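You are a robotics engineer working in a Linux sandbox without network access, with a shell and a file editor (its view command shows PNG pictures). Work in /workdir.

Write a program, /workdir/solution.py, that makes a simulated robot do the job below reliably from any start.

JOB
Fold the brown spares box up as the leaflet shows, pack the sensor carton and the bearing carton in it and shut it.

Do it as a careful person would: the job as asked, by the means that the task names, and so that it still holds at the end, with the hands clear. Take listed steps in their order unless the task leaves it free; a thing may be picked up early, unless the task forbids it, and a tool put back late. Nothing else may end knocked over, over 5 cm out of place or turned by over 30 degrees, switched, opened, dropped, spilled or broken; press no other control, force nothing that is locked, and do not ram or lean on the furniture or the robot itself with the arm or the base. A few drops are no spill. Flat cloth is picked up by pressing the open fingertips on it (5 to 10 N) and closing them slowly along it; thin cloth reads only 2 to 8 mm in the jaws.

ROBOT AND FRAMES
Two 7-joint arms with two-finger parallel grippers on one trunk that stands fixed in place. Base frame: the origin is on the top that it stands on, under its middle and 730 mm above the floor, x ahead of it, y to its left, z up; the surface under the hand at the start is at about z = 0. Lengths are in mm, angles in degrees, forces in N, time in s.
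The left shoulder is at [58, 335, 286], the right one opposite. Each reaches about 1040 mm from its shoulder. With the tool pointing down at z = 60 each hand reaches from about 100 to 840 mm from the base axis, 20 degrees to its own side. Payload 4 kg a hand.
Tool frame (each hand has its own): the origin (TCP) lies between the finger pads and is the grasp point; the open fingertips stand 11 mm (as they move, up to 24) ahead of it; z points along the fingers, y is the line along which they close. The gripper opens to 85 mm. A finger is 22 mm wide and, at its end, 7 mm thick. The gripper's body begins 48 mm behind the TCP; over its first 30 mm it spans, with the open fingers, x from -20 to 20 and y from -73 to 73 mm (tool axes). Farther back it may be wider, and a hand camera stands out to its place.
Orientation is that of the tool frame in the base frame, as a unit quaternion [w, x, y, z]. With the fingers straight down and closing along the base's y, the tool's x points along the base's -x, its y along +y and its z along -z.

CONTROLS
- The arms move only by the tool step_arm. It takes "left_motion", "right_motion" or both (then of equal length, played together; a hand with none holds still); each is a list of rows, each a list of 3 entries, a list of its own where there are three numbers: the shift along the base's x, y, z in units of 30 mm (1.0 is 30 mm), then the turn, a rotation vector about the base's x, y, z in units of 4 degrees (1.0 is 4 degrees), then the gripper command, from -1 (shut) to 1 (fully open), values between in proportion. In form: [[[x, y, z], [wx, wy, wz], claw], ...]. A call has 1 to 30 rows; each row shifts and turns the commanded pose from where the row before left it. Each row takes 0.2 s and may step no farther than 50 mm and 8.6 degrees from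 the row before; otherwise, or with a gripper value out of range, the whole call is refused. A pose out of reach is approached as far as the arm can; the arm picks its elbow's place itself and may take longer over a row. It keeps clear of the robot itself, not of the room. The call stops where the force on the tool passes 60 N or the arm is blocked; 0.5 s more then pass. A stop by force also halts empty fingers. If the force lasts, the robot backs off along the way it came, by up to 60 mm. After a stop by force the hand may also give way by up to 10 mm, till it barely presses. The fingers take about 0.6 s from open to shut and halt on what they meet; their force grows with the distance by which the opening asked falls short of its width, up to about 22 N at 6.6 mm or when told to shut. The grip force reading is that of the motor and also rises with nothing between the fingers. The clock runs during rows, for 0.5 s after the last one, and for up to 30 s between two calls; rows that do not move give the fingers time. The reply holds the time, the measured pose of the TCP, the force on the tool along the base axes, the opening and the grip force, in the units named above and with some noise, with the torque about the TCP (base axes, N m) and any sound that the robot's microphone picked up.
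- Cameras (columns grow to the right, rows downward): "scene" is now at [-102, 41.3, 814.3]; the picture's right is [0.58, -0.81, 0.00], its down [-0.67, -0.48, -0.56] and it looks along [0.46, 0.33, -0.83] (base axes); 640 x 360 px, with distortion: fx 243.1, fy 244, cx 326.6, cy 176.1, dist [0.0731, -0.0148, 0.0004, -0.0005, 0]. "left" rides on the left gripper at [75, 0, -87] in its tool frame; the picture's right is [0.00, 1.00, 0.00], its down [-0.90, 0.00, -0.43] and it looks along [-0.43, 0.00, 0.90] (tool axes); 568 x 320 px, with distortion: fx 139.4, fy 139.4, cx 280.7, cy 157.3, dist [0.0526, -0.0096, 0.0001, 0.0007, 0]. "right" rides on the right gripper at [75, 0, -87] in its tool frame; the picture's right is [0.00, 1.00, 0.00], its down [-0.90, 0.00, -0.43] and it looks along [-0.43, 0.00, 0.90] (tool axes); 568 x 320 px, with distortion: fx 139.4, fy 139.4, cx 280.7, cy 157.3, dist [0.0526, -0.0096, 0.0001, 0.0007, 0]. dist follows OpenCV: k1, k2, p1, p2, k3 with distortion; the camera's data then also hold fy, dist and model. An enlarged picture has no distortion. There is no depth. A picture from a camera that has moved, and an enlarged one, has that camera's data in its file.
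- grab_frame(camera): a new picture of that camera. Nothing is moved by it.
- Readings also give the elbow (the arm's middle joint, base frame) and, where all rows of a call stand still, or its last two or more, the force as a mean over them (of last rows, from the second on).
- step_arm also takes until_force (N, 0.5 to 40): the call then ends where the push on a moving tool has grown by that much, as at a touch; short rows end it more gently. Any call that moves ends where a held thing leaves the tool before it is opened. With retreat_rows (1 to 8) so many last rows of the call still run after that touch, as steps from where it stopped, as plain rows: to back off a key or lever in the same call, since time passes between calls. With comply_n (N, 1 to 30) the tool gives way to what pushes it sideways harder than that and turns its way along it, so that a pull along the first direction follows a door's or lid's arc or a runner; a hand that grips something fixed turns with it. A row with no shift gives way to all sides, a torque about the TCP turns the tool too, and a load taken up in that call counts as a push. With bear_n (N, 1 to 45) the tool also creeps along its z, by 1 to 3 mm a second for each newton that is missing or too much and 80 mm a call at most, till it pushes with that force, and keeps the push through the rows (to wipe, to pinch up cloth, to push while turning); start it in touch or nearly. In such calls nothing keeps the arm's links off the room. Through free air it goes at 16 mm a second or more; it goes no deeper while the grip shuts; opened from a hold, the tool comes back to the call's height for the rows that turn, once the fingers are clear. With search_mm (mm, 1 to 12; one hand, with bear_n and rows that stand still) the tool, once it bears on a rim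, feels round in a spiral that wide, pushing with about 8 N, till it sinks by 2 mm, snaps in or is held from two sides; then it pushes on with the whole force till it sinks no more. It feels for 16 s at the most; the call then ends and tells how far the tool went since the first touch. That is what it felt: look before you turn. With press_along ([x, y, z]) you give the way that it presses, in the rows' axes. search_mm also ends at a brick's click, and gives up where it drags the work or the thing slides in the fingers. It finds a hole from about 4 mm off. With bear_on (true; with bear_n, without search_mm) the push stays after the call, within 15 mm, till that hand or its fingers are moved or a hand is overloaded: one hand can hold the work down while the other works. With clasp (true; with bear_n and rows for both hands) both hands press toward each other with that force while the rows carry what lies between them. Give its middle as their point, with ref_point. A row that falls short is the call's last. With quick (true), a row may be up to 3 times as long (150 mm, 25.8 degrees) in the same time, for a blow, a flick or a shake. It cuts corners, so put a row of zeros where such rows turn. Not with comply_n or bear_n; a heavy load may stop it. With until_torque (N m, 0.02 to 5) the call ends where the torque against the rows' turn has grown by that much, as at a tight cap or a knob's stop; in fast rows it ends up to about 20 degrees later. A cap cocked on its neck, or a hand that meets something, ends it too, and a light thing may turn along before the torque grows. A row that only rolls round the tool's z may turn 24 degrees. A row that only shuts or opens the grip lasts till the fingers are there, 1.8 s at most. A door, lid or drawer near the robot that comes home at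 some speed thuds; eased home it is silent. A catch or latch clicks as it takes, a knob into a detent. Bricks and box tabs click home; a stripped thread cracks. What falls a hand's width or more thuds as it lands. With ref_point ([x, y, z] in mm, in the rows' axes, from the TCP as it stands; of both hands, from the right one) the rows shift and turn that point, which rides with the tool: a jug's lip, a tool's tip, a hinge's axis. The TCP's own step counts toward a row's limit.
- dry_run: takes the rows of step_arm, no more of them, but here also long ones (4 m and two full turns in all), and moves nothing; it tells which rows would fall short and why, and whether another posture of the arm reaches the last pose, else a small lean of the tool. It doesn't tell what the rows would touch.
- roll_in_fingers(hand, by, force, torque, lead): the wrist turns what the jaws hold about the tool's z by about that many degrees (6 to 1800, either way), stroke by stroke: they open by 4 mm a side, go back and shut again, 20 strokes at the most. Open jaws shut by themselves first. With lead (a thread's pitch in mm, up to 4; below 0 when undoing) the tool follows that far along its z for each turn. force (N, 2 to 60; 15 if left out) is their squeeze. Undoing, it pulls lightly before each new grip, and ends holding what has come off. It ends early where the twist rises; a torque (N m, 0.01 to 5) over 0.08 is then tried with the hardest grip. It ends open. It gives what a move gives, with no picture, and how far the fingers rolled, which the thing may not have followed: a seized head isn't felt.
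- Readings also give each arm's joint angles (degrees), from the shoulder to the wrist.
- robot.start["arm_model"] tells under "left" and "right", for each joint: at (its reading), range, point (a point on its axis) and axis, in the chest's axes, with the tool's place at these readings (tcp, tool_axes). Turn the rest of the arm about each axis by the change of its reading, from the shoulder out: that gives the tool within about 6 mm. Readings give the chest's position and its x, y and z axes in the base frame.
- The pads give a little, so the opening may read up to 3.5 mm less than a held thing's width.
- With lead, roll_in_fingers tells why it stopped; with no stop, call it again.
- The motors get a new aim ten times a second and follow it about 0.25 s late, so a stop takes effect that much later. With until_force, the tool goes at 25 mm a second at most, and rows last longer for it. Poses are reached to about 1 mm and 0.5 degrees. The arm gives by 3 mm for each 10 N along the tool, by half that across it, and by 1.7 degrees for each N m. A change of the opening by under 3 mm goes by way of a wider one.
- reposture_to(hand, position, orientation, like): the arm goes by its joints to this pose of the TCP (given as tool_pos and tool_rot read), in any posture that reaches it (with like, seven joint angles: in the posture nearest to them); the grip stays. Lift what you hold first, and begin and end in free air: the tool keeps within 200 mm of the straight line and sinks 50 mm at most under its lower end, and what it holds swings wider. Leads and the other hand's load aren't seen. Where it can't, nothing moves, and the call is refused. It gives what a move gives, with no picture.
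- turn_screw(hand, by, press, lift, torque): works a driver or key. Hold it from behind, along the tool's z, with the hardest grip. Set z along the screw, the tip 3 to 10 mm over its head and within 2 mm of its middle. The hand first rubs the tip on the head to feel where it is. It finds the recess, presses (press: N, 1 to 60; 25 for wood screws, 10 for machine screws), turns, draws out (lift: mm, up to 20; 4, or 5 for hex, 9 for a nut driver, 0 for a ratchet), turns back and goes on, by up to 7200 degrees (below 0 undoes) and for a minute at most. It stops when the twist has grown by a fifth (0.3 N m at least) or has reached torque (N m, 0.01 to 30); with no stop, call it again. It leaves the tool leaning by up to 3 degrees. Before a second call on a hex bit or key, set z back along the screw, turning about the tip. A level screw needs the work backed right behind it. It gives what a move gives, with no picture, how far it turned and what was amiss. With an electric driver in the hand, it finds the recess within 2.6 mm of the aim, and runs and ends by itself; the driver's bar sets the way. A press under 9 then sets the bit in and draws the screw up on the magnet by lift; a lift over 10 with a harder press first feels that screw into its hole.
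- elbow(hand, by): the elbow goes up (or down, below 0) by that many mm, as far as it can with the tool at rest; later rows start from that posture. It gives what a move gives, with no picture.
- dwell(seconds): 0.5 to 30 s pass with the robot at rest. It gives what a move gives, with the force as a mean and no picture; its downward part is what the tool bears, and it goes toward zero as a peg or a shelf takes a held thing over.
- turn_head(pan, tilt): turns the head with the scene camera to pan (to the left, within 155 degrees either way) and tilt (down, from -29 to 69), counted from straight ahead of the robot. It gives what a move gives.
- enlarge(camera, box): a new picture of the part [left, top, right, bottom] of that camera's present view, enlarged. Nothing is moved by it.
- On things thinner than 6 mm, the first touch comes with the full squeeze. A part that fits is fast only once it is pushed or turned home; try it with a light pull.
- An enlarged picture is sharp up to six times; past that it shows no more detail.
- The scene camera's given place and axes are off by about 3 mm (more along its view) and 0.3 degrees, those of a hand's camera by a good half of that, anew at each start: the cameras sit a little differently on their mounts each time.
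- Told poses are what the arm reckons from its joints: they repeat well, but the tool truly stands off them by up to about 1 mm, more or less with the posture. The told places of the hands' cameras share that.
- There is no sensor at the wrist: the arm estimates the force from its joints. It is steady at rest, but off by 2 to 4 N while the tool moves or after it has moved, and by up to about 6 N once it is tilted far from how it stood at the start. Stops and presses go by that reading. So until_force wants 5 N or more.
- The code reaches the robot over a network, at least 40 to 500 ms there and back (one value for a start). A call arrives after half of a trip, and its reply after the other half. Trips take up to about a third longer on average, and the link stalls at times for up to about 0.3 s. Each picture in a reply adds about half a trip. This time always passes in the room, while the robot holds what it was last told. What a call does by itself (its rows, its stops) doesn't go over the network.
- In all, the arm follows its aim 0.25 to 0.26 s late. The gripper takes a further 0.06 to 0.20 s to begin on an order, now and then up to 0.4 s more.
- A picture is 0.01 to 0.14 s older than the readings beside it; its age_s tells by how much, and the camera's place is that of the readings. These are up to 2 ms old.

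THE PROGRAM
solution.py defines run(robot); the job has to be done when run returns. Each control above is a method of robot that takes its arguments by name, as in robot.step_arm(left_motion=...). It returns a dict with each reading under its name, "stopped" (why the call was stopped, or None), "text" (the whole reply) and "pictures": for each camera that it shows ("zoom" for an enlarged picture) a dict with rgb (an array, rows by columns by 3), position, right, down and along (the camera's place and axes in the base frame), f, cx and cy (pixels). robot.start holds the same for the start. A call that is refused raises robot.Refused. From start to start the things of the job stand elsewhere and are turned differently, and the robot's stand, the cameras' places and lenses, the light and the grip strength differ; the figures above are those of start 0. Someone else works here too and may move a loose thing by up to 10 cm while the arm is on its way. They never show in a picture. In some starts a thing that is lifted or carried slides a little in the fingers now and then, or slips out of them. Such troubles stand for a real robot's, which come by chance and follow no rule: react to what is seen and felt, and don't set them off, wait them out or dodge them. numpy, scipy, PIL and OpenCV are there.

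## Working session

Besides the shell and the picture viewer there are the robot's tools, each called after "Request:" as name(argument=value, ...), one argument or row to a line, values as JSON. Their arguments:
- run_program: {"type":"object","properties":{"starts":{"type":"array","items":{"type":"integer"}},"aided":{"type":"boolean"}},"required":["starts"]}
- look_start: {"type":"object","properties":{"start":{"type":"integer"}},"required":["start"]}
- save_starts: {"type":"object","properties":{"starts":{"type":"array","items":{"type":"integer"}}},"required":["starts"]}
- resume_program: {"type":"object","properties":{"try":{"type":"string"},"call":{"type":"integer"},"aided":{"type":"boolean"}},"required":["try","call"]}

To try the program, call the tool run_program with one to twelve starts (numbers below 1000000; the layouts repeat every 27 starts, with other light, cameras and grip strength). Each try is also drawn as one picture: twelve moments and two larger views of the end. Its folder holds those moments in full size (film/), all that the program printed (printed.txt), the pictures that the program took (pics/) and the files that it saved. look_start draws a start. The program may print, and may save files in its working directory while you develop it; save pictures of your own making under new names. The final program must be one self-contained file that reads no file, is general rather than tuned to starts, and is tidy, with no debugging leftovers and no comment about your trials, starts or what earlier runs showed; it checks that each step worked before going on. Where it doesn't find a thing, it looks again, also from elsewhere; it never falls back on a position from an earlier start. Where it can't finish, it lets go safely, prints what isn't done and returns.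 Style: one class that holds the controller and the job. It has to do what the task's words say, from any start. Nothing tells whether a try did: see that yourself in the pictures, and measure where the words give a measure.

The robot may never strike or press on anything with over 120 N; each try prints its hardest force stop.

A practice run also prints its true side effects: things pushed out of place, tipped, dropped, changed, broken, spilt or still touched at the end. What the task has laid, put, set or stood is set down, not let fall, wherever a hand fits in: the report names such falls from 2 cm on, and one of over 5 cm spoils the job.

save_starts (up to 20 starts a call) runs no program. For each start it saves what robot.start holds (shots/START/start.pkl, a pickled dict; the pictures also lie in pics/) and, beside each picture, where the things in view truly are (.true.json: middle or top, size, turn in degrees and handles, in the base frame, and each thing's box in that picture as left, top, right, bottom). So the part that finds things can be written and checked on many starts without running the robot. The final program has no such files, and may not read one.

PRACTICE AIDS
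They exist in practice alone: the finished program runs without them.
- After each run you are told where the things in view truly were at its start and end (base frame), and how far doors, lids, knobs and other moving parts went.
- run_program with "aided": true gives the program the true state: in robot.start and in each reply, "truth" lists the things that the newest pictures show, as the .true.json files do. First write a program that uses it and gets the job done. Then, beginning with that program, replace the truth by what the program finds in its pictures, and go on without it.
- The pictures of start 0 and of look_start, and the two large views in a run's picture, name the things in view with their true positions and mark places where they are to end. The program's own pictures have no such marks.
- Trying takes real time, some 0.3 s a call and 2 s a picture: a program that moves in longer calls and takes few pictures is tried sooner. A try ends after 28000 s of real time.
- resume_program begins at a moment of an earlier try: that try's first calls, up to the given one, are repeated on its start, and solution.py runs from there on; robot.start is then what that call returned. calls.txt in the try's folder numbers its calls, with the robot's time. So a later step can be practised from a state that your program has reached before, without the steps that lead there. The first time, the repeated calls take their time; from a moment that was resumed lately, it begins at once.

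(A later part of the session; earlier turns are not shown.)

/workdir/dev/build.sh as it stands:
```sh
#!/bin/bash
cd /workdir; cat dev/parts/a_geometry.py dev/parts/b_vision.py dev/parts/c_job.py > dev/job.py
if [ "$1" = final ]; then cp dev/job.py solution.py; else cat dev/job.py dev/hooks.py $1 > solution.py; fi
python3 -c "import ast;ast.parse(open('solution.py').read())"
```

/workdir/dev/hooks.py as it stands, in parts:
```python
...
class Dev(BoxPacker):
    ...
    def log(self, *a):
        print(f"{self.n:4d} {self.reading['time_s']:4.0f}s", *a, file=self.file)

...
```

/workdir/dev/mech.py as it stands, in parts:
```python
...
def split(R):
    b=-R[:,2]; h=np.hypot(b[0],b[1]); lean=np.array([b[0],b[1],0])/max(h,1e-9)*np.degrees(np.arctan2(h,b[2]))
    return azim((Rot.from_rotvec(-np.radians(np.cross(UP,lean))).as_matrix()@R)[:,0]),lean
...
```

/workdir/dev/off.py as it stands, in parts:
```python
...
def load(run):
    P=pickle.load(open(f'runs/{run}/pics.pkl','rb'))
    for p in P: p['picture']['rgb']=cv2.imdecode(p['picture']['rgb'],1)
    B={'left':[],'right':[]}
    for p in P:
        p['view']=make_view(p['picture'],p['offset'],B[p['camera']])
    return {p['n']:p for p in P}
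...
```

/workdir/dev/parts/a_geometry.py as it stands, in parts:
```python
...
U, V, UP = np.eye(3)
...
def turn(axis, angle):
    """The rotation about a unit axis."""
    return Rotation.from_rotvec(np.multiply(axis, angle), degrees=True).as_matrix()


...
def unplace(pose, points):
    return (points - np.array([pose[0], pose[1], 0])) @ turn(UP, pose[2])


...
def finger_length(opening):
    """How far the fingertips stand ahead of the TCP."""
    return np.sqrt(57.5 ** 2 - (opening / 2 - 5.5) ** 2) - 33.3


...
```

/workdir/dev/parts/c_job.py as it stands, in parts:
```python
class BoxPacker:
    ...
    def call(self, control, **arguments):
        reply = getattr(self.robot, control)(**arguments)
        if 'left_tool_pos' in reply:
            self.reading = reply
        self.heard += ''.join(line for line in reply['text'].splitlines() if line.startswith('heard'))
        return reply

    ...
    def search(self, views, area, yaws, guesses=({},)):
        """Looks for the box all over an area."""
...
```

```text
truly, at the start (base frame, mm): brown spares box middle [336.0, 346.0, 2.0], turned 83.0 degrees; sensor carton middle [391.0, 533.0, 10.0], turned 100.0 degrees; brown spares box inside top [335.0, 346.0, 3.0], turned 83.0 degrees; bearing carton middle [199.0, 516.0, 10.0], turned 44.0 degrees; brown spares box left front ear middle [416.0, 226.0, 2.0], turned to -0.0 degrees (shut 90.0, open 0.0); brown spares box left side middle [324.0, 237.0, 2.0], turned to 0.0 degrees (shut 90.0, open 0.0); brown spares box right side middle [349.0, 456.0, 2.0], turned to 0.0 degrees (shut 90.0, open 0.0); orange t-shirt middle [265.0, -202.0, 13.0], its own corners (two of the hem, then the upper outer ends) [[434.0, -37.0, 16.0], [442.0, -377.0, 8.0],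 [223.0, -330.0, 1.0], [125.0, -14.0, 5.0]], the middle of its top edge [162.0, -294.0, 2.0], 55% lying open; brown spares box right front ear middle [441.0, 445.0, 2.0], turned to -0.0 degrees (shut 90.0, open 0.0); brown spares box right back ear middle [260.0, 466.0, 2.0], turned to 0.0 degrees (shut 90.0, open 0.0); brown spares box left back ear middle [235.0, 247.0, 2.0], turned to 0.0 degrees (shut 90.0, open 0.0); brown spares box front wall middle [426.0, 336.0, 2.0], turned to -0.0 degrees (shut 90.0, open 0.0); brown spares box back wall middle [247.0, 356.0, 2.0], turned to -0.0 degrees (shut 90.0, open 0.0); brown spares box right lid wing middle [171.0, 465.0, 2.0], turned to 0.0 degrees (shut 90.0, open 0.0); brown spares box wall top middle [453.0, 333.0, 2.0], turned to -0.0 degrees (shut 90.0, open 0.0); brown spares box inner wall middle [479.0, 330.0, 2.0], turned to -0.0 degrees (shut 90.0, open 0.0)
truly, at the end (base frame, mm): brown spares box middle [387.0, 259.0, 2.0], turned 105.0 degrees; sensor carton middle [410.0, 263.0, 13.0], turned 104.0 degrees; brown spares box inside top [386.0, 259.0, 3.0], turned 105.0 degrees; bearing carton middle [358.0, 249.0, 13.0], turned 104.0 degrees; brown spares box right lid wing middle [362.0, 334.0, 30.0], turned to 100.6 degrees (shut 90.0, open 0.0); brown spares box right side middle [364.0, 342.0, 25.0], turned to 90.5 degrees (shut 90.0, open 0.0); brown spares box right back ear middle [310.0, 300.0, 25.0], turned to 89.4 degrees (shut 90.0, open 0.0); brown spares box lid middle [381.0, 257.0, 47.0], turned to 93.9 degrees (shut 90.0, open 0.0); brown spares box back wall middle [322.0, 241.0, 25.0], turned to 87.4 degrees (shut 90.0, open 0.0); brown spares box wall top middle [449.0, 276.0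, 49.0], turned to 91.0 degrees (shut 90.0, open 0.0); brown spares box lid flap middle [441.0, 274.0, 26.0], turned to 85.7 degrees (shut 90.0, open 0.0); brown spares box inner wall middle [445.0, 275.0, 25.0], turned to 88.1 degrees (shut 90.0, open 0.0); brown spares box front wall middle [452.0, 277.0, 25.0], turned to 89.4 degrees (shut 90.0, open 0.0); brown spares box left lid wing middle [404.0, 181.0, 29.0], turned to 95.1 degrees (shut 90.0, open 0.0); brown spares box left side middle [410.0, 176.0, 25.0], turned to 89.5 degrees (shut 90.0, open 0.0); brown spares box left back ear middle [342.0, 184.0, 25.0], turned to 89.4 degrees (shut 90.0, open 0.0)
truly, parts that move: brown spares box left front ear turns from 90 (shut) to 0 (open) degrees: -0 at the start, -73.2 to 141.6 on the way, 89.6 at the end; brown spares box left side turns from 90 (shut) to 0 (open) degrees: 0 at the start, -0.1 to 159.1 on the way, 89.5 at the end; brown spares box right side turns from 90 (shut) to 0 (open) degrees: 0 at the start, 0 to 159.9 on the way, 90.5 at the end; brown spares box right front ear turns from 90 (shut) to 0 (open) degrees: -0 at the start, -75.7 to 137.8 on the way, 89.6 at the end; brown spares box right back ear turns from 90 (shut) to 0 (open) degrees: 0 at the start, -75.6 to 149 on the way, 89.4 at the end; brown spares box left back ear turns from 90 (shut) to 0 (open) degrees: 0 at the start, -73.1 to 145.3 on the way, 89.4 at the end; brown spares box front wall turns from 90 (shut) to 0 (open) degrees: -0 at the start, -0 to 90.8 on the way, 89.4 at the end; brown spares box back wall turns from 90 (shut) to 0 (open) degrees: -0 at the start, -0.2 to 90.6 on the way, 87.4 at the end
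The box is folded, packed and shut.
END 636.9 FW=89 WT=91 IW=88 BW=87 LID=94 FLA=86 LS=90 LFE=90 LBE=89 LW=101 RS=90 RFE=90 RBE=89 RW=95 @[387.  259.4 105.3] t0

start 61: the program ran to its end; ended at 677 s after 376 calls; force stops 0; side effects: none; picture: runs/052_start61/film.png
truly, at the start (base frame, mm): brown spares box middle [224.0, 334.0, 2.0], turned -123.0 degrees; sensor carton middle [122.0, 617.0, 10.0], turned 106.0 degrees; brown spares box inside top [226.0, 333.0, 3.0], turned -123.0 degrees; bearing carton middle [314.0, 647.0, 10.0], turned -158.0 degrees; green plug middle [64.0, 791.0, 6.0], turned -90.0 degrees; grey plug middle [109.0, 782.0, 6.0], turned 90.0 degrees; yellow plug middle [154.0, 795.0, 6.0], turned -90.0 degrees; blue plug middle [199.0, 785.0, 6.0], turned -90.0 degrees; brown spares box right lid wing middle [321.0, 153.0, 2.0], turned to 0.0 degrees (shut 90.0, open 0.0); orange t-shirt middle [265.0, -102.0, 13.0], its own corners (two of the hem, then the upper outer ends) [[434.0, 63.0, 16.0], [442.0, -277.0, 8.0], [223.0, -230.0, 1.0], [125.0, 86.0, 5.0]], the middle of its top edge [162.0, -194.0, 2.0], 55% lying open; wiring chart middle [-194.0, 985.0, 133.0], turned 90.0 degrees; brown spares box lid flap middle [440.0, 195.0, 2.0], turned to 0.0 degrees (shut 90.0, open 0.0); brown spares box lid middle [372.0, 239.0, 2.0], turned to -0.0 degrees (shut 90.0, open 0.0); brown spares box right back ear middle [240.0, 193.0, 2.0], turned to 0.0 degrees (shut 90.0, open 0.0); brown spares box back wall middle [300.0, 285.0, 2.0], turned to -0.0 degrees (shut 90.0, open 0.0); brown spares box left lid wing middle [428.0, 321.0, 2.0], turned to 0.0 degrees (shut 90.0, open 0.0)
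truly, at the end (base frame, mm): brown spares box middle [390.0, 257.0, 2.0], turned 106.0 degrees; sensor carton middle [415.0, 263.0, 13.0], turned 105.0 degrees; brown spares box inside top [388.0, 256.0, 3.0], turned 106.0 degrees; bearing carton middle [361.0, 250.0, 13.0], turned 105.0 degrees; brown spares box right lid wing middle [364.0, 331.0, 31.0], turned to 100.7 degrees (shut 90.0, open 0.0); brown spares box right side middle [366.0, 340.0, 25.0], turned to 90.5 degrees (shut 90.0, open 0.0); brown spares box right back ear middle [313.0, 297.0, 25.0], turned to 89.4 degrees (shut 90.0, open 0.0); brown spares box lid middle [383.0, 255.0, 48.0], turned to 93.2 degrees (shut 90.0, open 0.0); brown spares box back wall middle [325.0, 238.0, 25.0], turned to 87.4 degrees (shut 90.0, open 0.0); brown spares box wall top middle [451.0, 274.0, 49.0], turned to 90.5 degrees (shut 90.0, open 0.0); brown spares box lid flap middle [443.0, 271.0, 28.0], turned to 86.4 degrees (shut 90.0, open 0.0); brown spares box inner wall middle [447.0, 273.0, 25.0], turned to 88.6 degrees (shut 90.0, open 0.0); brown spares box front wall middle [454.0, 275.0, 25.0], turned to 89.4 degrees (shut 90.0, open 0.0); brown spares box left lid wing middle [407.0, 179.0, 30.0], turned to 97.2 degrees (shut 90.0, open 0.0); brown spares box left side middle [413.0, 173.0, 25.0], turned to 89.4 degrees (shut 90.0, open 0.0); brown spares box left back ear middle [345.0, 181.0, 25.0], turned to 89.4 degrees (shut 90.0, open 0.0)
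truly, parts that move: brown spares box right lid wing turns from 90 (shut) to 0 (open) degrees: 0 at the start, 0 to 172 on the way, 100.7 at the end; brown spares box lid flap turns from 90 (shut) to 0 (open) degrees: 0 at the start, 0 to 112.9 on the way, 86.4 at the end; brown spares box lid turns from 90 (shut) to 0 (open) degrees: -0 at the start, -1.7 to 93.2 on the way, 93.2 at the end; brown spares box right back ear turns from 90 (shut) to 0 (open) degrees: 0 at the start, -76.1 to 153.7 on the way, 89.4 at the end; brown spares box back wall turns from 90 (shut) to 0 (open) degrees: -0 at the start, -0.2 to 90.6 on the way, 87.4 at the end; brown spares box left lid wing turns from 90 (shut) to 0 (open) degrees: 0 at the start, 0 to 172 on the way, 97.2 at the end; brown spares box left side turns from 90 (shut) to 0 (open) degrees: 0 at the start, 0 to 159 on the way, 89.4 at the end; brown spares box left back ear turns from 90 (shut) to 0 (open) degrees: 0 at the start, -72.6 to 140.7 on the way, 89.4 at the end
The box is folded, packed and shut.
END 677.1 FW=89 WT=90 IW=89 BW=87 LID=93 FLA=86 LS=90 LFE=90 LBE=89 LW=101 RS=89 RFE=90 RBE=89 RW=97 @[389.8 256.8 105.7] t0

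start 70: the program ran to its end; ended at 632 s after 344 calls; force stops 0; side effects: none; picture: runs/052_start70/film.png
truly, at the start (base frame, mm): brown spares box middle [274.0, 430.0, 2.0], turned 97.0 degrees; sensor carton middle [383.0, 605.0, 10.0], turned 125.0 degrees; brown spares box inside top [273.0, 430.0, 3.0], turned 97.0 degrees; bearing carton middle [154.0, 602.0, 10.0], turned -9.0 degrees; orange t-shirt middle [265.0, -102.0, 13.0], its own corners (two of the hem, then the upper outer ends) [[434.0, 63.0, 16.0], [442.0, -277.0, 8.0], [223.0, -230.0, 1.0], [125.0, 86.0, 5.0]], the middle of its top edge [162.0, -194.0, 2.0], 55% lying open; grey plug middle [109.0, 782.0, 6.0], turned 90.0 degrees; green plug middle [64.0, 791.0, 6.0], turned -90.0 degrees; yellow plug middle [154.0, 795.0, 6.0], turned -90.0 degrees; brown spares box right lid wing middle [86.0, 509.0, 2.0], turned to 0.0 degrees (shut 90.0, open 0.0); blue plug middle [199.0, 785.0, 6.0], turned -90.0 degrees; brown spares box right back ear middle [173.0, 529.0, 2.0], turned to 0.0 degrees (shut 90.0, open 0.0); brown spares box left front ear middle [379.0, 332.0, 2.0], turned to -0.0 degrees (shut 90.0, open 0.0); brown spares box left side middle [287.0, 321.0, 2.0], turned to 0.0 degrees (shut 90.0, open 0.0); brown spares box right side middle [262.0, 540.0, 2.0], turned to 0.0 degrees (shut 90.0, open 0.0); box leaflet middle [-131.0, 404.0, 133.0], turned 89.0 degrees; brown spares box lid middle [100.0, 410.0, 2.0], turned to -0.0 degrees (shut 90.0, open 0.0)
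truly, at the end (base frame, mm): brown spares box middle [388.0, 257.0, 2.0], turned 106.0 degrees; sensor carton middle [411.0, 263.0, 13.0], turned 106.0 degrees; brown spares box inside top [386.0, 257.0, 3.0], turned 106.0 degrees; bearing carton middle [360.0, 248.0, 13.0], turned -75.0 degrees; brown spares box right lid wing middle [362.0, 332.0, 31.0], turned to 100.7 degrees (shut 90.0, open 0.0); brown spares box right side middle [364.0, 340.0, 25.0], turned to 90.0 degrees (shut 90.0, open 0.0); brown spares box right back ear middle [310.0, 297.0, 25.0], turned to 89.4 degrees (shut 90.0, open 0.0); brown spares box lid middle [381.0, 255.0, 48.0], turned to 93.2 degrees (shut 90.0, open 0.0); brown spares box back wall middle [323.0, 238.0, 25.0], turned to 87.4 degrees (shut 90.0, open 0.0); brown spares box wall top middle [449.0, 274.0, 49.0], turned to 88.9 degrees (shut 90.0, open 0.0); brown spares box lid flap middle [441.0, 272.0, 28.0], turned to 86.4 degrees (shut 90.0, open 0.0); brown spares box inner wall middle [445.0, 273.0, 26.0], turned to 90.2 degrees (shut 90.0, open 0.0); brown spares box front wall middle [452.0, 275.0, 25.0], turned to 89.4 degrees (shut 90.0, open 0.0); brown spares box left lid wing middle [405.0, 179.0, 30.0], turned to 96.2 degrees (shut 90.0, open 0.0); brown spares box left side middle [411.0, 174.0, 25.0], turned to 89.3 degrees (shut 90.0, open 0.0); brown spares box left back ear middle [343.0, 182.0, 25.0], turned to 89.4 degrees (shut 90.0, open 0.0)
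truly, parts that move: brown spares box right lid wing turns from 90 (shut) to 0 (open) degrees: 0 at the start, 0 to 172 on the way, 100.7 at the end; brown spares box right back ear turns from 90 (shut) to 0 (open) degrees: 0 at the start, -75.7 to 149.9 on the way, 89.4 at the end; brown spares box left front ear turns from 90 (shut) to 0 (open) degrees: -0 at the start, -73.3 to 144.7 on the way, 89.6 at the end; brown spares box left side turns from 90 (shut) to 0 (open) degrees: 0 at the start, -0.1 to 159.2 on the way, 89.3 at the end; brown spares box right side turns from 90 (shut) to 0 (open) degrees: 0 at the start, 0 to 159.9 on the way, 90 at the end; brown spares box lid turns from 90 (shut) to 0 (open) degrees: -0 at the start, -1.8 to 93.2 on the way, 93.2 at the end; brown spares box front wall turns from 90 (shut) to 0 (open) degrees: -0 at the start, -0.1 to 90.6 on the way, 89.4 at the end; brown spares box wall top turns from 90 (shut) to 0 (open) degrees: -0 at the start, -0.9 to 98.7 on the way, 88.9 at the end
The box is folded, packed and shut.
END 631.9 FW=89 WT=89 IW=90 BW=87 LID=93 FLA=86 LS=90 LFE=90 LBE=89 LW=101 RS=89 RFE=90 RBE=89 RW=96 @[387.8 257.  105.8] t0

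start 69: the program ran to its end; ended at 13 s after 6 calls; force stops 0; side effects: none; picture: runs/052_start69/film.png
truly, at the start (base frame, mm): brown spares box middle [353.0, 336.0, 2.0], turned -157.0 degrees; sensor carton middle [363.0, 630.0, 10.0], turned 30.0 degrees; brown spares box inside top [354.0, 335.0, 3.0], turned -157.0 degrees; bearing carton middle [222.0, 619.0, 10.0], turned -157.0 degrees; yellow plug middle [204.0, 845.0, 6.0], turned -90.0 degrees; blue plug middle [249.0, 835.0, 6.0], turned -90.0 degrees; grey plug middle [159.0, 832.0, 6.0], turned 90.0 degrees; green plug middle [114.0, 841.0, 6.0], turned -90.0 degrees; orange t-shirt middle [315.0, -52.0, 13.0], its own corners (two of the hem, then the upper outer ends) [[484.0, 114.0, 16.0], [492.0, -227.0, 8.0], [273.0, -180.0, 1.0], [175.0, 136.0, 5.0]], the middle of its top edge [212.0, -144.0, 2.0], 55% lying open; brown spares box lid flap middle [452.0, 100.0, 4.0], turned to -0.0 degrees (shut 90.0, open 0.0); brown spares box right lid wing middle [330.0, 133.0, 3.0], turned to 0.0 degrees (shut 90.0, open 0.0); brown spares box lid middle [421.0, 175.0, 3.0], turned to 0.3 degrees (shut 90.0, open 0.0); brown spares box right back ear middle [286.0, 211.0, 2.0], turned to -0.0 degrees (shut 90.0, open 0.0); brown spares box left lid wing middle [514.0, 210.0, 3.0], turned to -0.0 degrees (shut 90.0, open 0.0); brown spares box back wall middle [388.0, 253.0, 2.0], turned to 0.5 degrees (shut 90.0, open 0.0); brown spares box inner wall middle [298.0, 469.0, 2.0], turned to 0.0 degrees (shut 90.0, open 0.0)
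truly, at the end (base frame, mm): brown spares box middle [353.0, 336.0, 2.0], turned -157.0 degrees; sensor carton middle [363.0, 630.0, 10.0], turned 30.0 degrees; brown spares box inside top [354.0, 335.0, 3.0], turned -157.0 degrees; bearing carton middle [222.0, 619.0, 10.0], turned -157.0 degrees; brown spares box right lid wing middle [330.0, 133.0, 3.0], turned to 0.0 degrees (shut 90.0, open 0.0); brown spares box inner wall middle [298.0, 469.0, 2.0], turned to 0.0 degrees (shut 90.0, open 0.0); brown spares box wall top middle [308.0, 444.0, 2.0], turned to 0.0 degrees (shut 90.0, open 0.0); brown spares box front wall middle [318.0, 420.0, 2.0], turned to -0.0 degrees (shut 90.0, open 0.0); brown spares box right back ear middle [286.0, 211.0, 2.0], turned to -0.0 degrees (shut 90.0, open 0.0); brown spares box left front ear middle [419.0, 464.0, 2.0], turned to 0.0 degrees (shut 90.0, open 0.0)
truly, parts that move: brown spares box lid flap turns from 90 (shut) to 0 (open) degrees: -0 at the start, -0 to -0 on the way, -0 at the end; brown spares box right lid wing turns from 90 (shut) to 0 (open) degrees: 0 at the start, 0 to 0 on the way, 0 at the end; brown spares box lid turns from 90 (shut) to 0 (open) degrees: 0.3 at the start, 0.3 to 0.3 on the way, 0.3 at the end; brown spares box right back ear turns from 90 (shut) to 0 (open) degrees: -0 at the start, -0 to -0 on the way, -0 at the end; brown spares box left lid wing turns from 90 (shut) to 0 (open) degrees: -0 at the start, -0 to -0 on the way, -0 at the end; brown spares box back wall turns from 90 (shut) to 0 (open) degrees: 0.5 at the start, 0.5 to 0.5 on the way, 0.5 at the end; brown spares box inner wall turns from 90 (shut) to 0 (open) degrees: 0 at the start, 0 to 0 on the way, 0 at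 the end; brown spares box wall top turns from 90 (shut) to 0 (open) degrees: 0 at the start, 0 to 0 on the way, 0 at the end
Stopped: the blank is caught in something that would be dragged along. Not done: lay the blank straight, fold the sides up, fold the front ears in, roll the front wall in, fold the back ears in, crease the wings and the flap, raise the back wall, pack the sensor carton, pack the bearing carton, shut the lid.
END 12.9  @[ 353.   336.4 -157.2] t0

start 71: the program ran to its end; ended at 282 s after 177 calls; force stops 1, the hardest at 60 N; side effects: spares flap is still touched; picture: runs/052_start71/film.png
truly, at the start (base frame, mm): brown spares box middle [236.0, 316.0, 2.0], turned 129.0 degrees; sensor carton middle [392.0, 507.0, 10.0], turned 113.0 degrees; brown spares box inside top [235.0, 315.0, 3.0], turned 129.0 degrees; bearing carton middle [184.0, 515.0, 10.0], turned 55.0 degrees; green plug middle [64.0, 691.0, 6.0], turned -90.0 degrees; grey plug middle [109.0, 682.0, 6.0], turned 90.0 degrees; yellow plug middle [154.0, 695.0, 6.0], turned -90.0 degrees; blue plug middle [199.0, 685.0, 6.0], turned -90.0 degrees; wiring chart middle [-195.0, 885.0, 133.0], turned 90.0 degrees; brown spares box left back ear middle [235.0, 174.0, 2.0], turned to 0.0 degrees (shut 90.0, open 0.0); brown spares box left side middle [305.0, 231.0, 2.0], turned to 0.0 degrees (shut 90.0, open 0.0); brown spares box left lid wing middle [160.0, 127.0, 2.0], turned to 0.0 degrees (shut 90.0, open 0.0); brown spares box left front ear middle [377.0, 289.0, 2.0], turned to -0.0 degrees (shut 90.0, open 0.0); orange t-shirt middle [265.0, -202.0, 13.0], its own corners (two of the hem, then the upper outer ends) [[434.0, -37.0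, 16.0], [442.0, -377.0, 8.0], [223.0, -330.0, 1.0], [125.0, -14.0, 5.0]], the middle of its top edge [162.0, -294.0, 2.0], 55% lying open; brown spares box back wall middle [166.0, 259.0, 2.0], turned to -0.0 degrees (shut 90.0, open 0.0); brown spares box lid middle [100.0, 206.0, 2.0], turned to -0.0 degrees (shut 90.0, open 0.0)
truly, at the end (base frame, mm): brown spares box middle [363.0, 432.0, 20.0], turned 123.0 degrees; sensor carton middle [393.0, 508.0, 10.0], turned 111.0 degrees; brown spares box inside top [361.0, 431.0, 22.0], turned 123.0 degrees; bearing carton middle [184.0, 528.0, 10.0], turned 59.0 degrees; brown spares box left lid wing middle [268.0, 253.0, 34.0], turned to 1.1 degrees (shut 90.0, open 0.0); brown spares box left back ear middle [356.0, 291.0, 29.0], turned to -48.0 degrees (shut 90.0, open 0.0); brown spares box left side middle [413.0, 349.0, 49.0], turned to 60.0 degrees (shut 90.0, open 0.0); brown spares box lid middle [216.0, 338.0, 26.0], turned to -2.5 degrees (shut 90.0, open 0.0); brown spares box back wall middle [288.0, 383.0, 15.0], turned to 16.4 degrees (shut 90.0, open 0.0); brown spares box lid flap middle [149.0, 296.0, 34.0], turned to -0.3 degrees (shut 90.0, open 0.0); brown spares box left front ear middle [453.0, 406.0, 70.0], turned to 82.3 degrees (shut 90.0, open 0.0); brown spares box right lid wing middle [161.0, 420.0, 18.0], turned to 1.1 degrees (shut 90.0, open 0.0); brown spares box right back ear middle [235.0, 477.0, 24.0], turned to -48.6 degrees (shut 90.0, open 0.0); brown spares box right side middle [313.0, 504.0, 37.0], turned to 89.3 degrees (shut 90.0, open 0.0); brown spares box front wall middle [435.0, 480.0, 41.0], turned to 21.4 degrees (shut 90.0, open 0.0); brown spares box inner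 wall middle [454.0, 496.0, 80.0], turned to 50.9 degrees (shut 90.0, open 0.0)
truly, parts that move: brown spares box left back ear turns from 90 (shut) to 0 (open) degrees: 0 at the start, -103.3 to 0.7 on the way, -48 at the end; brown spares box left side turns from 90 (shut) to 0 (open) degrees: 0 at the start, 0 to 159.1 on the way, 60 at the end; brown spares box left lid wing turns from 90 (shut) to 0 (open) degrees: 0 at the start, 0 to 1.1 on the way, 1.1 at the end; brown spares box left front ear turns from 90 (shut) to 0 (open) degrees: -0 at the start, -73 to 143.5 on the way, 82.3 at the end; brown spares box back wall turns from 90 (shut) to 0 (open) degrees: -0 at the start, -0.1 to 58.9 on the way, 16.4 at the end; brown spares box lid turns from 90 (shut) to 0 (open) degrees: -0 at the start, -2.5 to 8.1 on the way, -2.5 at the end; brown spares box inner wall turns from 90 (shut) to 0 (open) degrees: 0 at the start, -0.6 to 109.5 on the way, 50.9 at the end; brown spares box right front ear turns from 90 (shut) to 0 (open) degrees: -0 at the start, -76 to 135.7 on the way, 81.5 at the end
Stopped: the box is not where it should be, or not in the shape it should have. Not done: roll the front wall in, fold the back ears in, crease the wings and the flap, raise the back wall, pack the sensor carton, pack the bearing carton, shut the lid.
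END 281.6 FW=21 WT=13 IW=51 BW=16 LID=-2 LS=89 LFE=82 LBE=-49 RS=60 RFE=82 RBE=-48 @[363.2 431.6 123. ] t9
```

```bash
cd /workdir && cp -r dev/parts dev/parts_052 && grep -c REPOST runs/052*/log.txt | tr '\n' ' '; echo; grep -h REPOST runs/052*/log.txt | cut -c1-130; for s in 78 71; do echo == $s; awk '/square_side left/{f=1} f' runs/052_start$s/log.txt | cut -c1-250; done
```

```text
runs/052_start61/log.txt:1 runs/052_start63/log.txt:1 runs/052_start69/log.txt:0 runs/052_start70/log.txt:0 runs/052_start71/log.txt:0 runs/052_start75/log.txt:0 runs/052_start76/log.txt:0 runs/052_start77/log.txt:1 runs/052_start78/log.txt:0 runs/052_start80/log.txt:0 
 319  564s    REPOSTURE [54.2, 0.6, 63.2, 131.1, -0.6, 48.7, -94.6] [-29.6, 15.8, -15.4, 97.6, 4.7, 67.0, 13.1] []
 293  532s    REPOSTURE [93.2, 0.1, 103.7, 131.2, 0.2, 48.6, -93.6] [-30.0, 16.0, -16.0, 97.4, 4.9, 67.3, 12.7] []
 355  688s    REPOSTURE [-108.3, -1.0, -97.3, 124.0, -1.2, 55.9, -92.8] [-31.0, 16.2, -17.4, 97.2, 5.4, 67.6, 12.2] []
== 78
 100  185s square_side left -> None l:F[ 0.8 -2.3  1.1] w0.0 r:F[-3.6 -7.5 26.6] w0.0 | LS=91 LFE=82 LBE=-41 RS=92 RFE=81 RBE=-40 @[353.8 261.8  90. ] t0
 102  186s    fit left err [ 1.3 -1.8  0.3] share 0.83  | LS=91 LFE=82 LBE=-41 RS=92 RFE=81 RBE=-40 @[353.8 262.2  90. ] t0
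 107  193s    fit left err [ 1.1 -2.2  0.3] share 0.80  | LS=91 LFE=82 LBE=-41 RS=92 RFE=81 RBE=-40 @[354.2 263.2  90. ] t0
 107  193s hold right -10 30 . 90 -> None l:F[ 0.3 -0.8  0.5] w0.0 r:F[ -6.  -10.9  26.2] w0.0 | LS=91 LFE=82 LBE=-41 RS=92 RFE=81 RBE=-40 @[354.2 263.2  90. ] t0
 121  215s roll_front -> None l:F[-11.2  -1.3   9.9] w42.9 r:F[-1.7 -7.1 26.3] w0.0 | FW=89 WT=98 IW=61 LS=90 LFE=90 LBE=-41 RS=90 RFE=90 RBE=-40 @[356.4 266.2  89.8] t0
 126  224s    >> ['stopped in row 1 (left hand): the held thing left the tool; the commanded pose is now the measured one']
 134  234s lock_front -> None l:F[ 0.3 -2.7 -0.2] w24.9 r:F[ 0.5 -5.4 26.6] w0.0 | FW=51 WT=58 IW=35 LS=90 LFE=88 LBE=-41 RS=90 RFE=88 RBE=-40 @[358.  266.8  89.2] t0
 136  236s    fit left err [ 1.2 -1.9  0.1] share 0.91 {'FW': 45, 'WT': 55, 'IW': 45} | FW=51 WT=57 IW=35 LS=90 LFE=88 LBE=-41 RS=90 RFE=88 RBE=-40 @[357.8 266.8  89.2] t0
 150  258s roll_front -> None l:F[-11.6  -1.4  15.4] w42.0 r:F[-0.8 -3.9 28. ] w0.0 | FW=80 WT=22 IW=108 LS=91 LFE=89 LBE=-41 RS=91 RFE=89 RBE=-40 @[357.2 267.4  89.4] t0
 162  271s    moved brown spares box [363.0, 268.0, 1.0] [365.0, 270.0, 24.0] ['run', 'fold_front']
 162  271s lock_front -> None l:F[ -5.4   0.4 -13.1] w43.5 r:F[ 4.8 -0.6 30.2] w0.0 | FW=64 WT=11 IW=111 BW=11 LID=5 LS=92 LFE=89 LBE=-37 RS=92 RFE=89 RBE=-43 @[365.  269.7  88. ] t16
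 163  272s    moved brown spares box [365.0, 270.0, 24.0] [370.0, 267.0, 1.0] ['run', 'fold_front']
 163  272s    >> ['stopped in row 4 (left hand): the held thing left the tool; the commanded pose is now the measured one']
 165  274s    fit left err [ 0.6 -1.3  0.1] share 0.75  | FW=47 WT=29 IW=67 BW=4 LS=92 LFE=88 LBE=-41 RS=92 RFE=88 RBE=-40 @[370.4 266.8  88.3] t0
 179  298s roll_front -> None l:F[ 2.9 -3.1  1.6] w12.5 r:F[-2.8 -5.2 27. ] w0.0 | FW=90 WT=67 IW=108 BW=4 LS=92 LFE=90 LBE=-41 RS=92 RFE=90 RBE=-40 @[370.8 269.2  88.1] t0
 187  310s lock_front -> None l:F[-0.2 -1.   0.6] w0.0 r:F[-2.  -4.4 27.2] w0.0 | FW=49 WT=41 IW=67 BW=4 LS=92 LFE=88 LBE=-41 RS=92 RFE=88 RBE=-40 @[371.2 269.6  88. ] t0
 189  311s    fit left err [ 0.4 -1.1  0.2] share 0.72  | FW=49 WT=41 IW=67 BW=4 LS=92 LFE=88 LBE=-41 RS=92 RFE=88 RBE=-40 @[371.2 269.6  88. ] t0
 203  335s roll_front -> None l:F[ 3.2 -1.8  1.8] w11.6 r:F[-1.3 -2.7 27.7] w0.0 | FW=90 WT=67 IW=109 BW=4 LS=92 LFE=90 LBE=-41 RS=92 RFE=90 RBE=-40 @[371.2 270.   88.1] t0
 211  347s lock_front -> None l:F[ 0.1 -2.1  1. ] w0.0 r:F[-1.  -3.7 27.8] w0.0 | FW=47 WT=41 IW=67 BW=4 LID=-2 LS=92 LFE=88 LBE=-41 RS=91 RFE=88 RBE=-40 @[371.6 270.4  87.8] t0
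 213  349s    fit left err [0.1 0.3 0.3] share 0.76  | FW=47 WT=41 IW=67 BW=4 LID=-2 LS=92 LFE=88 LBE=-41 RS=91 RFE=88 RBE=-40 @[371.6 270.4  87.8] t0
 215  354s offsets {'left': array([-0.9,  0.3, -0.9]), 'right': array([0.8, 0. , 0.3])}
== 71
 107  187s square_side left -> None l:F[ 0.7  0.8 -0.1] w0.0 r:F[-5.  -8.3 27.3] w0.0 | LS=92 LFE=77 LBE=-42 RS=92 RFE=83 RBE=-40 @[352.2 258.2  89.2] t0
 109  189s    fit left err [-2.4 -0.6  0.1] share 0.80  | LS=92 LFE=77 LBE=-42 RS=92 RFE=83 RBE=-40 @[352.2 258.2  89.2] t0
 114  196s    fit left err [-2.4 -0.4  0.2] share 0.78  | LS=92 LFE=77 LBE=-42 RS=92 RFE=83 RBE=-40 @[352.6 259.2  89. ] t0
 114  196s hold right -10 30 . 90 -> None l:F[ 1.9 -2.5 -0.5] w0.0 r:F[-3.5 -8.5 25.9] w0.0 | LS=92 LFE=77 LBE=-42 RS=92 RFE=83 RBE=-40 @[352.6 259.2  89. ] t0
 128  216s roll_front -> None l:F[-16.1  -0.4  33.9] w36.8 r:F[-3.3 -8.  28.1] w0.0 | FW=89 WT=98 IW=60 LS=91 LFE=90 LBE=-42 RS=90 RFE=90 RBE=-40 @[352.6 261.2  89. ] t0
 138  227s    >> ['stopped in row 8 (left hand): the force on the tool passed its limit at 60 N (the readings are from after the stop); the commanded pose is now the measured one']
 140  230s lock_front -> None l:F[ 1.6 -0.9 -1.2] w25.2 r:F[-0.6 -0.3  4.1] w0.0 | FW=51 WT=57 IW=36 LS=90 LFE=88 LBE=-42 RS=90 RFE=88 RBE=-40 @[354.8 262.6  88.7] t0
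 142  231s    fit left err [-3.3 -0.  -0.3] share 0.89 {'FW': 45, 'WT': 55, 'IW': 45} | FW=51 WT=57 IW=36 LS=90 LFE=88 LBE=-42 RS=90 RFE=88 RBE=-40 @[354.8 262.6  88.7] t0
 156  252s roll_front -> None l:F[-11.5   2.5  27.5] w45.2 r:F[-1.3  0.8  3.1] w0.0 | FW=70 WT=16 IW=106 LS=92 LFE=99 LBE=-42 RS=92 RFE=99 RBE=-40 @[348.2 263.   88.6] t0
 168  264s    moved brown spares box [361.0, 263.0, 2.0] [359.0, 265.0, 25.0] ['run', 'fold_front']
 168  264s lock_front -> None l:F[ 2.1  1.5 -7.9] w45.2 r:F[-1.2 -4.4 17.6] w0.0 | FW=57 WT=15 IW=104 BW=11 LID=5 LS=92 LFE=89 LBE=-39 RS=92 RFE=89 RBE=-43 @[359.3 265.3  87.7] t16
 169  266s    moved brown spares box [359.0, 265.0, 25.0] [343.0, 359.0, 61.0] ['run', 'fold_front']
 170  266s    fit left FAILED  | FW=36 WT=-5 IW=108 BW=59 LS=92 LFE=88 LBE=-86 RS=35 RFE=84 RBE=-103 @[342.7 359.   96.2] t59
 170  266s    fit left FAILED  | FW=36 WT=-5 IW=108 BW=59 LS=92 LFE=88 LBE=-86 RS=35 RFE=84 RBE=-103 @[342.7 359.   96.2] t59
 171  270s    moved brown spares box [343.0, 359.0, 61.0] [368.0, 390.0, 101.0] ['run', 'fold_front']
 172  270s    fit left FAILED  | FW=35 IW=108 BW=37 LID=3 LS=92 LFE=88 LBE=-48 RS=38 RFE=84 RBE=-62 @[367.7 390.   94.4] t52
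 172  270s    fit left FAILED  | FW=35 IW=108 BW=37 LID=3 LS=92 LFE=88 LBE=-48 RS=38 RFE=84 RBE=-62 @[367.7 390.   94.4] t52
 173  274s    moved brown spares box [368.0, 390.0, 101.0] [333.0, 385.0, 138.0] ['run', 'fold_front']
 174  274s    fit left FAILED  | FW=5 IW=109 BW=58 LID=8 LS=92 LFE=84 LBE=-48 RS=32 RFE=84 RBE=-57 @[332.7 385.   93.7] t84
 174  274s    fit left FAILED  | FW=5 IW=109 BW=58 LID=8 LS=92 LFE=84 LBE=-48 RS=32 RFE=84 RBE=-57 @[332.7 385.   93.7] t84
 175  278s    moved brown spares box [333.0, 385.0, 138.0] [318.0, 385.0, 145.0] ['run', 'let_go']
 176  280s    moved brown spares box [318.0, 385.0, 145.0] [363.0, 432.0, 21.0] ['run', 'let_go']
 177  282s offsets {'left': array([-0.2,  1.2, -1.1]), 'right': array([-2. , -0.7, -0.1])}
```

```bash
cd /workdir && cat dev/off.py; grep -h ">>" runs/052*/log.txt | sed 's/^ *[0-9]* *[0-9]*s *>> //' | sed 's/[0-9.]\+/N/g' | cut -c1-150 | sort | uniq -c | sort -rn | head -20
```

```text
import sys,pickle; sys.path.insert(0,'dev')
exec(open('dev/parts/a_geometry.py').read()+open('dev/parts/b_vision.py').read())
np.set_printoptions(precision=1,suppress=True,linewidth=200)
def load(run):
    P=pickle.load(open(f'runs/{run}/pics.pkl','rb'))
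    for p in P: p['picture']['rgb']=cv2.imdecode(p['picture']['rgb'],1)
    B={'left':[],'right':[]}
    for p in P:
        p['view']=make_view(p['picture'],p['offset'],B[p['camera']])
    return {p['n']:p for p in P}
def err(p,pose): return np.array([*unplace(p['true'],np.array([*pose[:2],0]))[:2],wrap(pose[2]-p['true'][2])])
def undist(p):
    c=p['picture']; K=np.array([[c['f'],0,c['cx']-.5],[0,c.get('fy',c['f']),c['cy']-.5],[0,0,1]])
    return np.ascontiguousarray(cv2.undistort(c['rgb'],K,c.get('dist'))[...,::-1])
def draw(p,pose=None,angles=None,k=1,v=None):
    v=v or p['view']; im=cv2.resize(undist(p),None,fx=k,fy=k)
    pose=p['true'] if pose is None else pose; angles={**p['angles'],**p['trueangles']} if angles is None else angles
    m=match_outline(v,pose,angles,2)
    for c in cv2.findContours(silhouette(v,pose,angles,k).astype(np.uint8),cv2.RETR_LIST,cv2.CHAIN_APPROX_NONE)[0]: cv2.polylines(im,[c],True,(255,0,255),1)
    for q,s in zip(m.pixels,m.shift): cv2.circle(im,tuple(((q+.5)*k-.5).round().astype(int).tolist()),1,(0,255,0) if abs(s)<1 else (0,0,255),-1)
    cv2.putText(im,f"{p['n']} {p['camera']}",(4,14),0,.5,(0,255,255),1); return im
def sheet(ims,n,out='pics/g.png'):
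    ims=[cv2.resize(i,ims[0].shape[1::-1]) for i in ims]; ims+=[ims[0]*0]*(-len(ims)%n)
    cv2.imwrite(out,np.vstack([np.hstack(ims[i:i+n]) for i in range(0,len(ims),n)]))
     14 ["stopped in row N (left hand): the force on the tool changed by as much as was asked; the commanded pose now lies on the row's line, as far along as 
      9 ['stopped in row N (left hand): the held thing left the tool; the commanded pose is now the measured one']
      7 ['heard: click, click']
      5 ['right hand out of reach, approached as far as the arm can: row N (row N: the arm would meet the other arm; short by N mm and N degrees)']
      2 ["right hand out of reach, approached as far as the arm can: row N (row N: the arm would meet the robot's body; short by N mm and N degrees)"]
      1 ['stopped in row N (left hand): the force on the tool passed its limit at N N (the readings are from after the stop); the commanded pose is now the me
```

```bash
cd /workdir && python3 - <<'E'
import glob,re
for f in sorted(glob.glob('runs/046*/log.txt')+glob.glob('runs/049*/log.txt')+glob.glob('runs/052*/log.txt')):
    L=open(f).read().split('\n'); out=[]; last=''
    for l in L:
        if 'fit left' in l and not out: last=re.search(r'err \[(.*?)\]',l)[1] if 'err' in l else ''; lastn=l.split()[0]; ears=re.findall(r'[LR]FE=(\d+)',l.split('|')[1])
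        if ' roll_front' in l or ' lock_front' in l:
            g=lambda k:(re.search(k+r'=(-?\d+)',l) or [0,'0'])[1]
            F=re.search(r'l:F\[(.*?)\] w([\d.]+)',l)
            out.append(('R F'+','.join(f'{float(x):.0f}' for x in F[1].split())+' w'+F[2] if 'roll' in l else 'L')+f" {g('FW')}/{g('WT')}/{g('IW')}")
    if out: print(f[5:16],lastn,'err',' '.join(last.split()),'|',' | '.join(out[:5]))
E
```

```text
046_start27 111 err 0.3 0.2 0.2 | R F-1,0,6 w22.3 89/96/64 | L 89/88/91
046_start28 100 err -2.5 -1. -0.1 | R F-3,2,2 w19.2 89/83/83 | L 89/91/88
046_start29 100 err 1. 2.2 0. | R F-0,-2,7 w48.3 81/81/11 | L 58/62/17 | R F-1,-0,8 w22.1 89/92/68 | L 89/92/87
046_start30 107 err -1.8 0. 0.1 | R F-6,0,6 w20.3 89/86/78 | L 89/95/84
046_start33 108 err 1.6 -1.3 0.3 | R F-2,-1,5 w15.9 89/76/94 | L 89/88/91
046_start34 142 err 0.1 -2.1 0.1 | R F-17,0,27 w36.7 89/98/60 | L 52/58/36 | R F2,-2,5 w20.9 89/90/72 | L 89/92/87
046_start35 128 err -1.6 -1.5 -0.1 | R F-5,1,5 w17.7 89/79/89 | L 89/91/88
046_start36 100 err -0.6 0.4 0.3 | R F-8,0,6 w22.4 89/94/66 | L 89/92/87
046_start37 121 err -2.9 1. -0. | R F-3,-1,5 w21.3 89/89/73 | L 89/92/87
046_start39 114 err -0.9 -1.1 -0.1 | R F-0,2,5 w13.3 90/70/104 | L 89/95/84
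046_start40 107 err 0.8 -2.3 0.1 | R F-4,1,7 w19.2 89/85/80 | L 89/88/91
046_start41 107 err -1.7 -0.5 0.1 | R F-4,-0,9 w21.2 89/91/71 | L 89/95/84
049_start43 101 err -0.2 0.9 0.2 | R F-3,-2,8 w21.2 89/90/71 | L 89/90/89
049_start44 107 err 1.3 -0.7 0.3 | R F-7,1,7 w19.8 89/85/79 | L 89/89/90
049_start47 100 err -1.3 -3.5 0.1 | R F-2,-2,4 w20.1 89/88/76 | L 89/89/90
049_start48 100 err -1.9 0.5 0.1 | R F0,1,6 w47.5 80/85/10 | L 80/64/9 | R F1,-1,10 w23.2 89/93/67 | L 89/94/85
049_start49 100 err -2.8 -1.8 0. | R F-2,-1,2 w19.3 89/82/84 | L 89/90/89
049_start50 111 err 0.4 0.2 -0. | R F-1,0,12 w46.4 77/83/12 | L 63/59/4 | R F-4,0,4 w20.3 89/87/76 | L 89/95/84
049_start51 107 err 1.5 -1.8 0.3 | R F-4,1,7 w17.3 89/79/89 | L 89/91/88
049_start52 114 err -2. -1.4 0.1 | R F-3,-2,3 w20.5 89/87/77 | L 89/91/88
049_start53 108 err -0. -2. 0.1 | R F-4,2,5 w20.5 89/87/76 | L 89/94/85
049_start57 107 err -0.8 2.9 -0.1 | R F-11,4,23 w36.3 89/98/59 | L 52/57/36 | R F2,0,3 w20.3 89/88/74 | L 89/91/88
052_start61 142 err 1.5 -1.4 0.1 | R F-4,-2,8 w19.2 89/85/80 | L 89/93/86
052_start63 104 err -1.5 0.3 -0.3 | R F-0,-0,7 w20.5 89/87/77 | L 89/94/85
052_start70 108 err 0. 0.5 0.3 | R F-3,3,7 w20.0 89/87/76 | L 89/91/88
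052_start71 114 err -2.4 -0.4 0.2 | R F-16,-0,34 w36.8 89/98/60 | L 51/57/36 | R F-12,2,28 w45.2 70/16/106 | L 57/15/104
052_start75 108 err -0.6 0.6 0. | R F-1,2,4 w22.0 89/95/64 | L 89/92/87
052_start76 104 err -1.2 -1.8 0.2 | R F-6,1,6 w20.3 89/88/74 | L 89/87/92
052_start77 107 err -1.7 -0.5 -0.1 | R F6,3,23 w42.2 69/83/13 | L 62/61/2 | R F-4,1,7 w20.1 89/87/76 | L 89/94/86
052_start78 107 err 1.1 -2.2 0.3 | R F-11,-1,10 w42.9 89/98/61 | L 51/58/35 | R F-12,-1,15 w42.0 80/22/108 | L 64/11/111 | R F3,-3,2 w12.5 90/67/108
052_start80 108 err 1.4 -0.6 0. | R F-13,4,29 w34.8 89/98/59 | L 52/57/37 | R F-3,1,5 w18.8 89/82/85 | L 89/93/86
```

```bash
cd /workdir && cat > dev/roll.py <<'E'
import sys; exec(open('dev/off.py').read())
def show(run,n0,n1,true):
    for r in pickle.load(open(f'runs/{run}/arms.pkl','rb')):
        if n0<=r['n']<=n1:
            q=r['left_tool_rot']; A=Rotation.from_quat([*q[1:],q[0]]).as_matrix(); w=r['left_gripper_width']; s=np.sign((turn(UP,-true[2])@A)[1,1])
            tips=[unplace(true,np.array(r['left_tool_pos'])+A@[0,k*s*w/2,finger_length(w)])[1:] for k in (1,-1)]
            print(r['n'],'in',tips[0],'out',tips[1],'w',w,'F',(np.array(r['left_force'])@turn(UP,true[2]))[1:],'grip',r['left_grip_force'],r.get('state',''))
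if __name__=='__main__':
    for a in sys.argv[1:]:
        run,n0,n1,x,y,yaw=a.split(','); print(run); show(run,int(n0),int(n1),np.array([x,y,yaw],float))
E
grep -h roll_front runs/052_start75/log.txt runs/052_start80/log.txt runs/052_start77/log.txt| awk '{print $1, $(NF-3),$(NF-2),$(NF-1)}'; python3 dev/roll.py 052_start71,122,128,352.6,261.2,89 052_start78,115,121,356.4,266.2,89.8
```

```text
122 271.8 89. ]
122 @[352.4 261.8 89.5]
150 @[354. 263.2 89.2]
121 @[353.6 266.8 89.8]
152 @[354.2 268.4 89.5]
052_start71
122 in [-46.9  76.3] out [-81.8  37.2] w 52.4 F [-4.4  4.2] grip 2.0 
123 in [-32.4  63.7] out [-71.5  32.6] w 50.0 F [-2.2  7.4] grip 2.9 
124 in [-27.4  46.5] out [-70.6  28.7] w 46.8 F [-0.9  6.6] grip 3.2 
125 in [-32.6  33.9] out [-71.4  28.4] w 39.2 F [ 2.1 15.1] grip 10.5 
126 in [-35.7  26. ] out [-72.1  26.2] w 36.4 F [ 5.5 25.3] grip 22.6 
127 in [-36.1  25.5] out [-72.9  25.8] w 36.8 F [ 8.5 31.7] grip 31.2 
128 in [-36.4  25.6] out [-73.2  25.5] w 36.8 F [16.1 33.9] grip 30.9 
052_start78
115 in [-45.5  76. ] out [-81.4  36.2] w 53.6 F [-5.7  5.9] grip 1.3 
116 in [-31.7  62.7] out [-72.4  30.9] w 51.6 F [-3.7  6.3] grip 2.2 
117 in [-26.   45.9] out [-70.9  27.7] w 48.4 F [-2.5  7.2] grip 1.9 
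118 in [-28.2  30.7] out [-69.3  24.7] w 41.5 F [4.3 9.4] grip 4.9 
119 in [-30.6  18.8] out [-70.6  18.9] w 40.0 F [ 4.5 12.9] grip 9.4 
120 in [-29.2  16. ] out [-71.5  15.8] w 42.3 F [ 7.4 11.1] grip 7.8 
121 in [-30.7  15.1] out [-73.6  14.8] w 42.9 F [11.2  9.9] grip 7.4 
```

```bash
cd /workdir && cat > dev/x.py <<'E'


def RESUME(s):
    s.n = 128
    for cam in ('scene', 'left', 'right'):
        p = s.call('grab_frame', camera=cam)['pictures'][cam]
        K = np.array([[p['f'], 0, p['cx']], [0, p.get('fy', p['f']), p['cy']], [0, 0, 1]])
        q = K @ np.array([p['right'], p['down'], p['along']]) @ (np.array([410, 270, 40.]) - p['position']); c = q[:2] / q[2]; h = min(100 * p['f'] / q[2], 120)
        b = np.clip([c - h, c + h], 0, p['rgb'].shape[1::-1]).astype(int).ravel().tolist()
        try:
            z = s.call('enlarge', camera=cam, box=b)['pictures']['zoom']; cv2.imwrite(f'z_{cam}.png', np.ascontiguousarray(z['rgb'][..., ::-1]))
        except Exception as e: print(cam, b, e)
    for n, t in s.T.items():
        if 'wall' in n or 'front ear' in n: print(n, t['centre'], t.get('now'))
E
dev/build.sh dev/x.py
```

```text
(no output)
```

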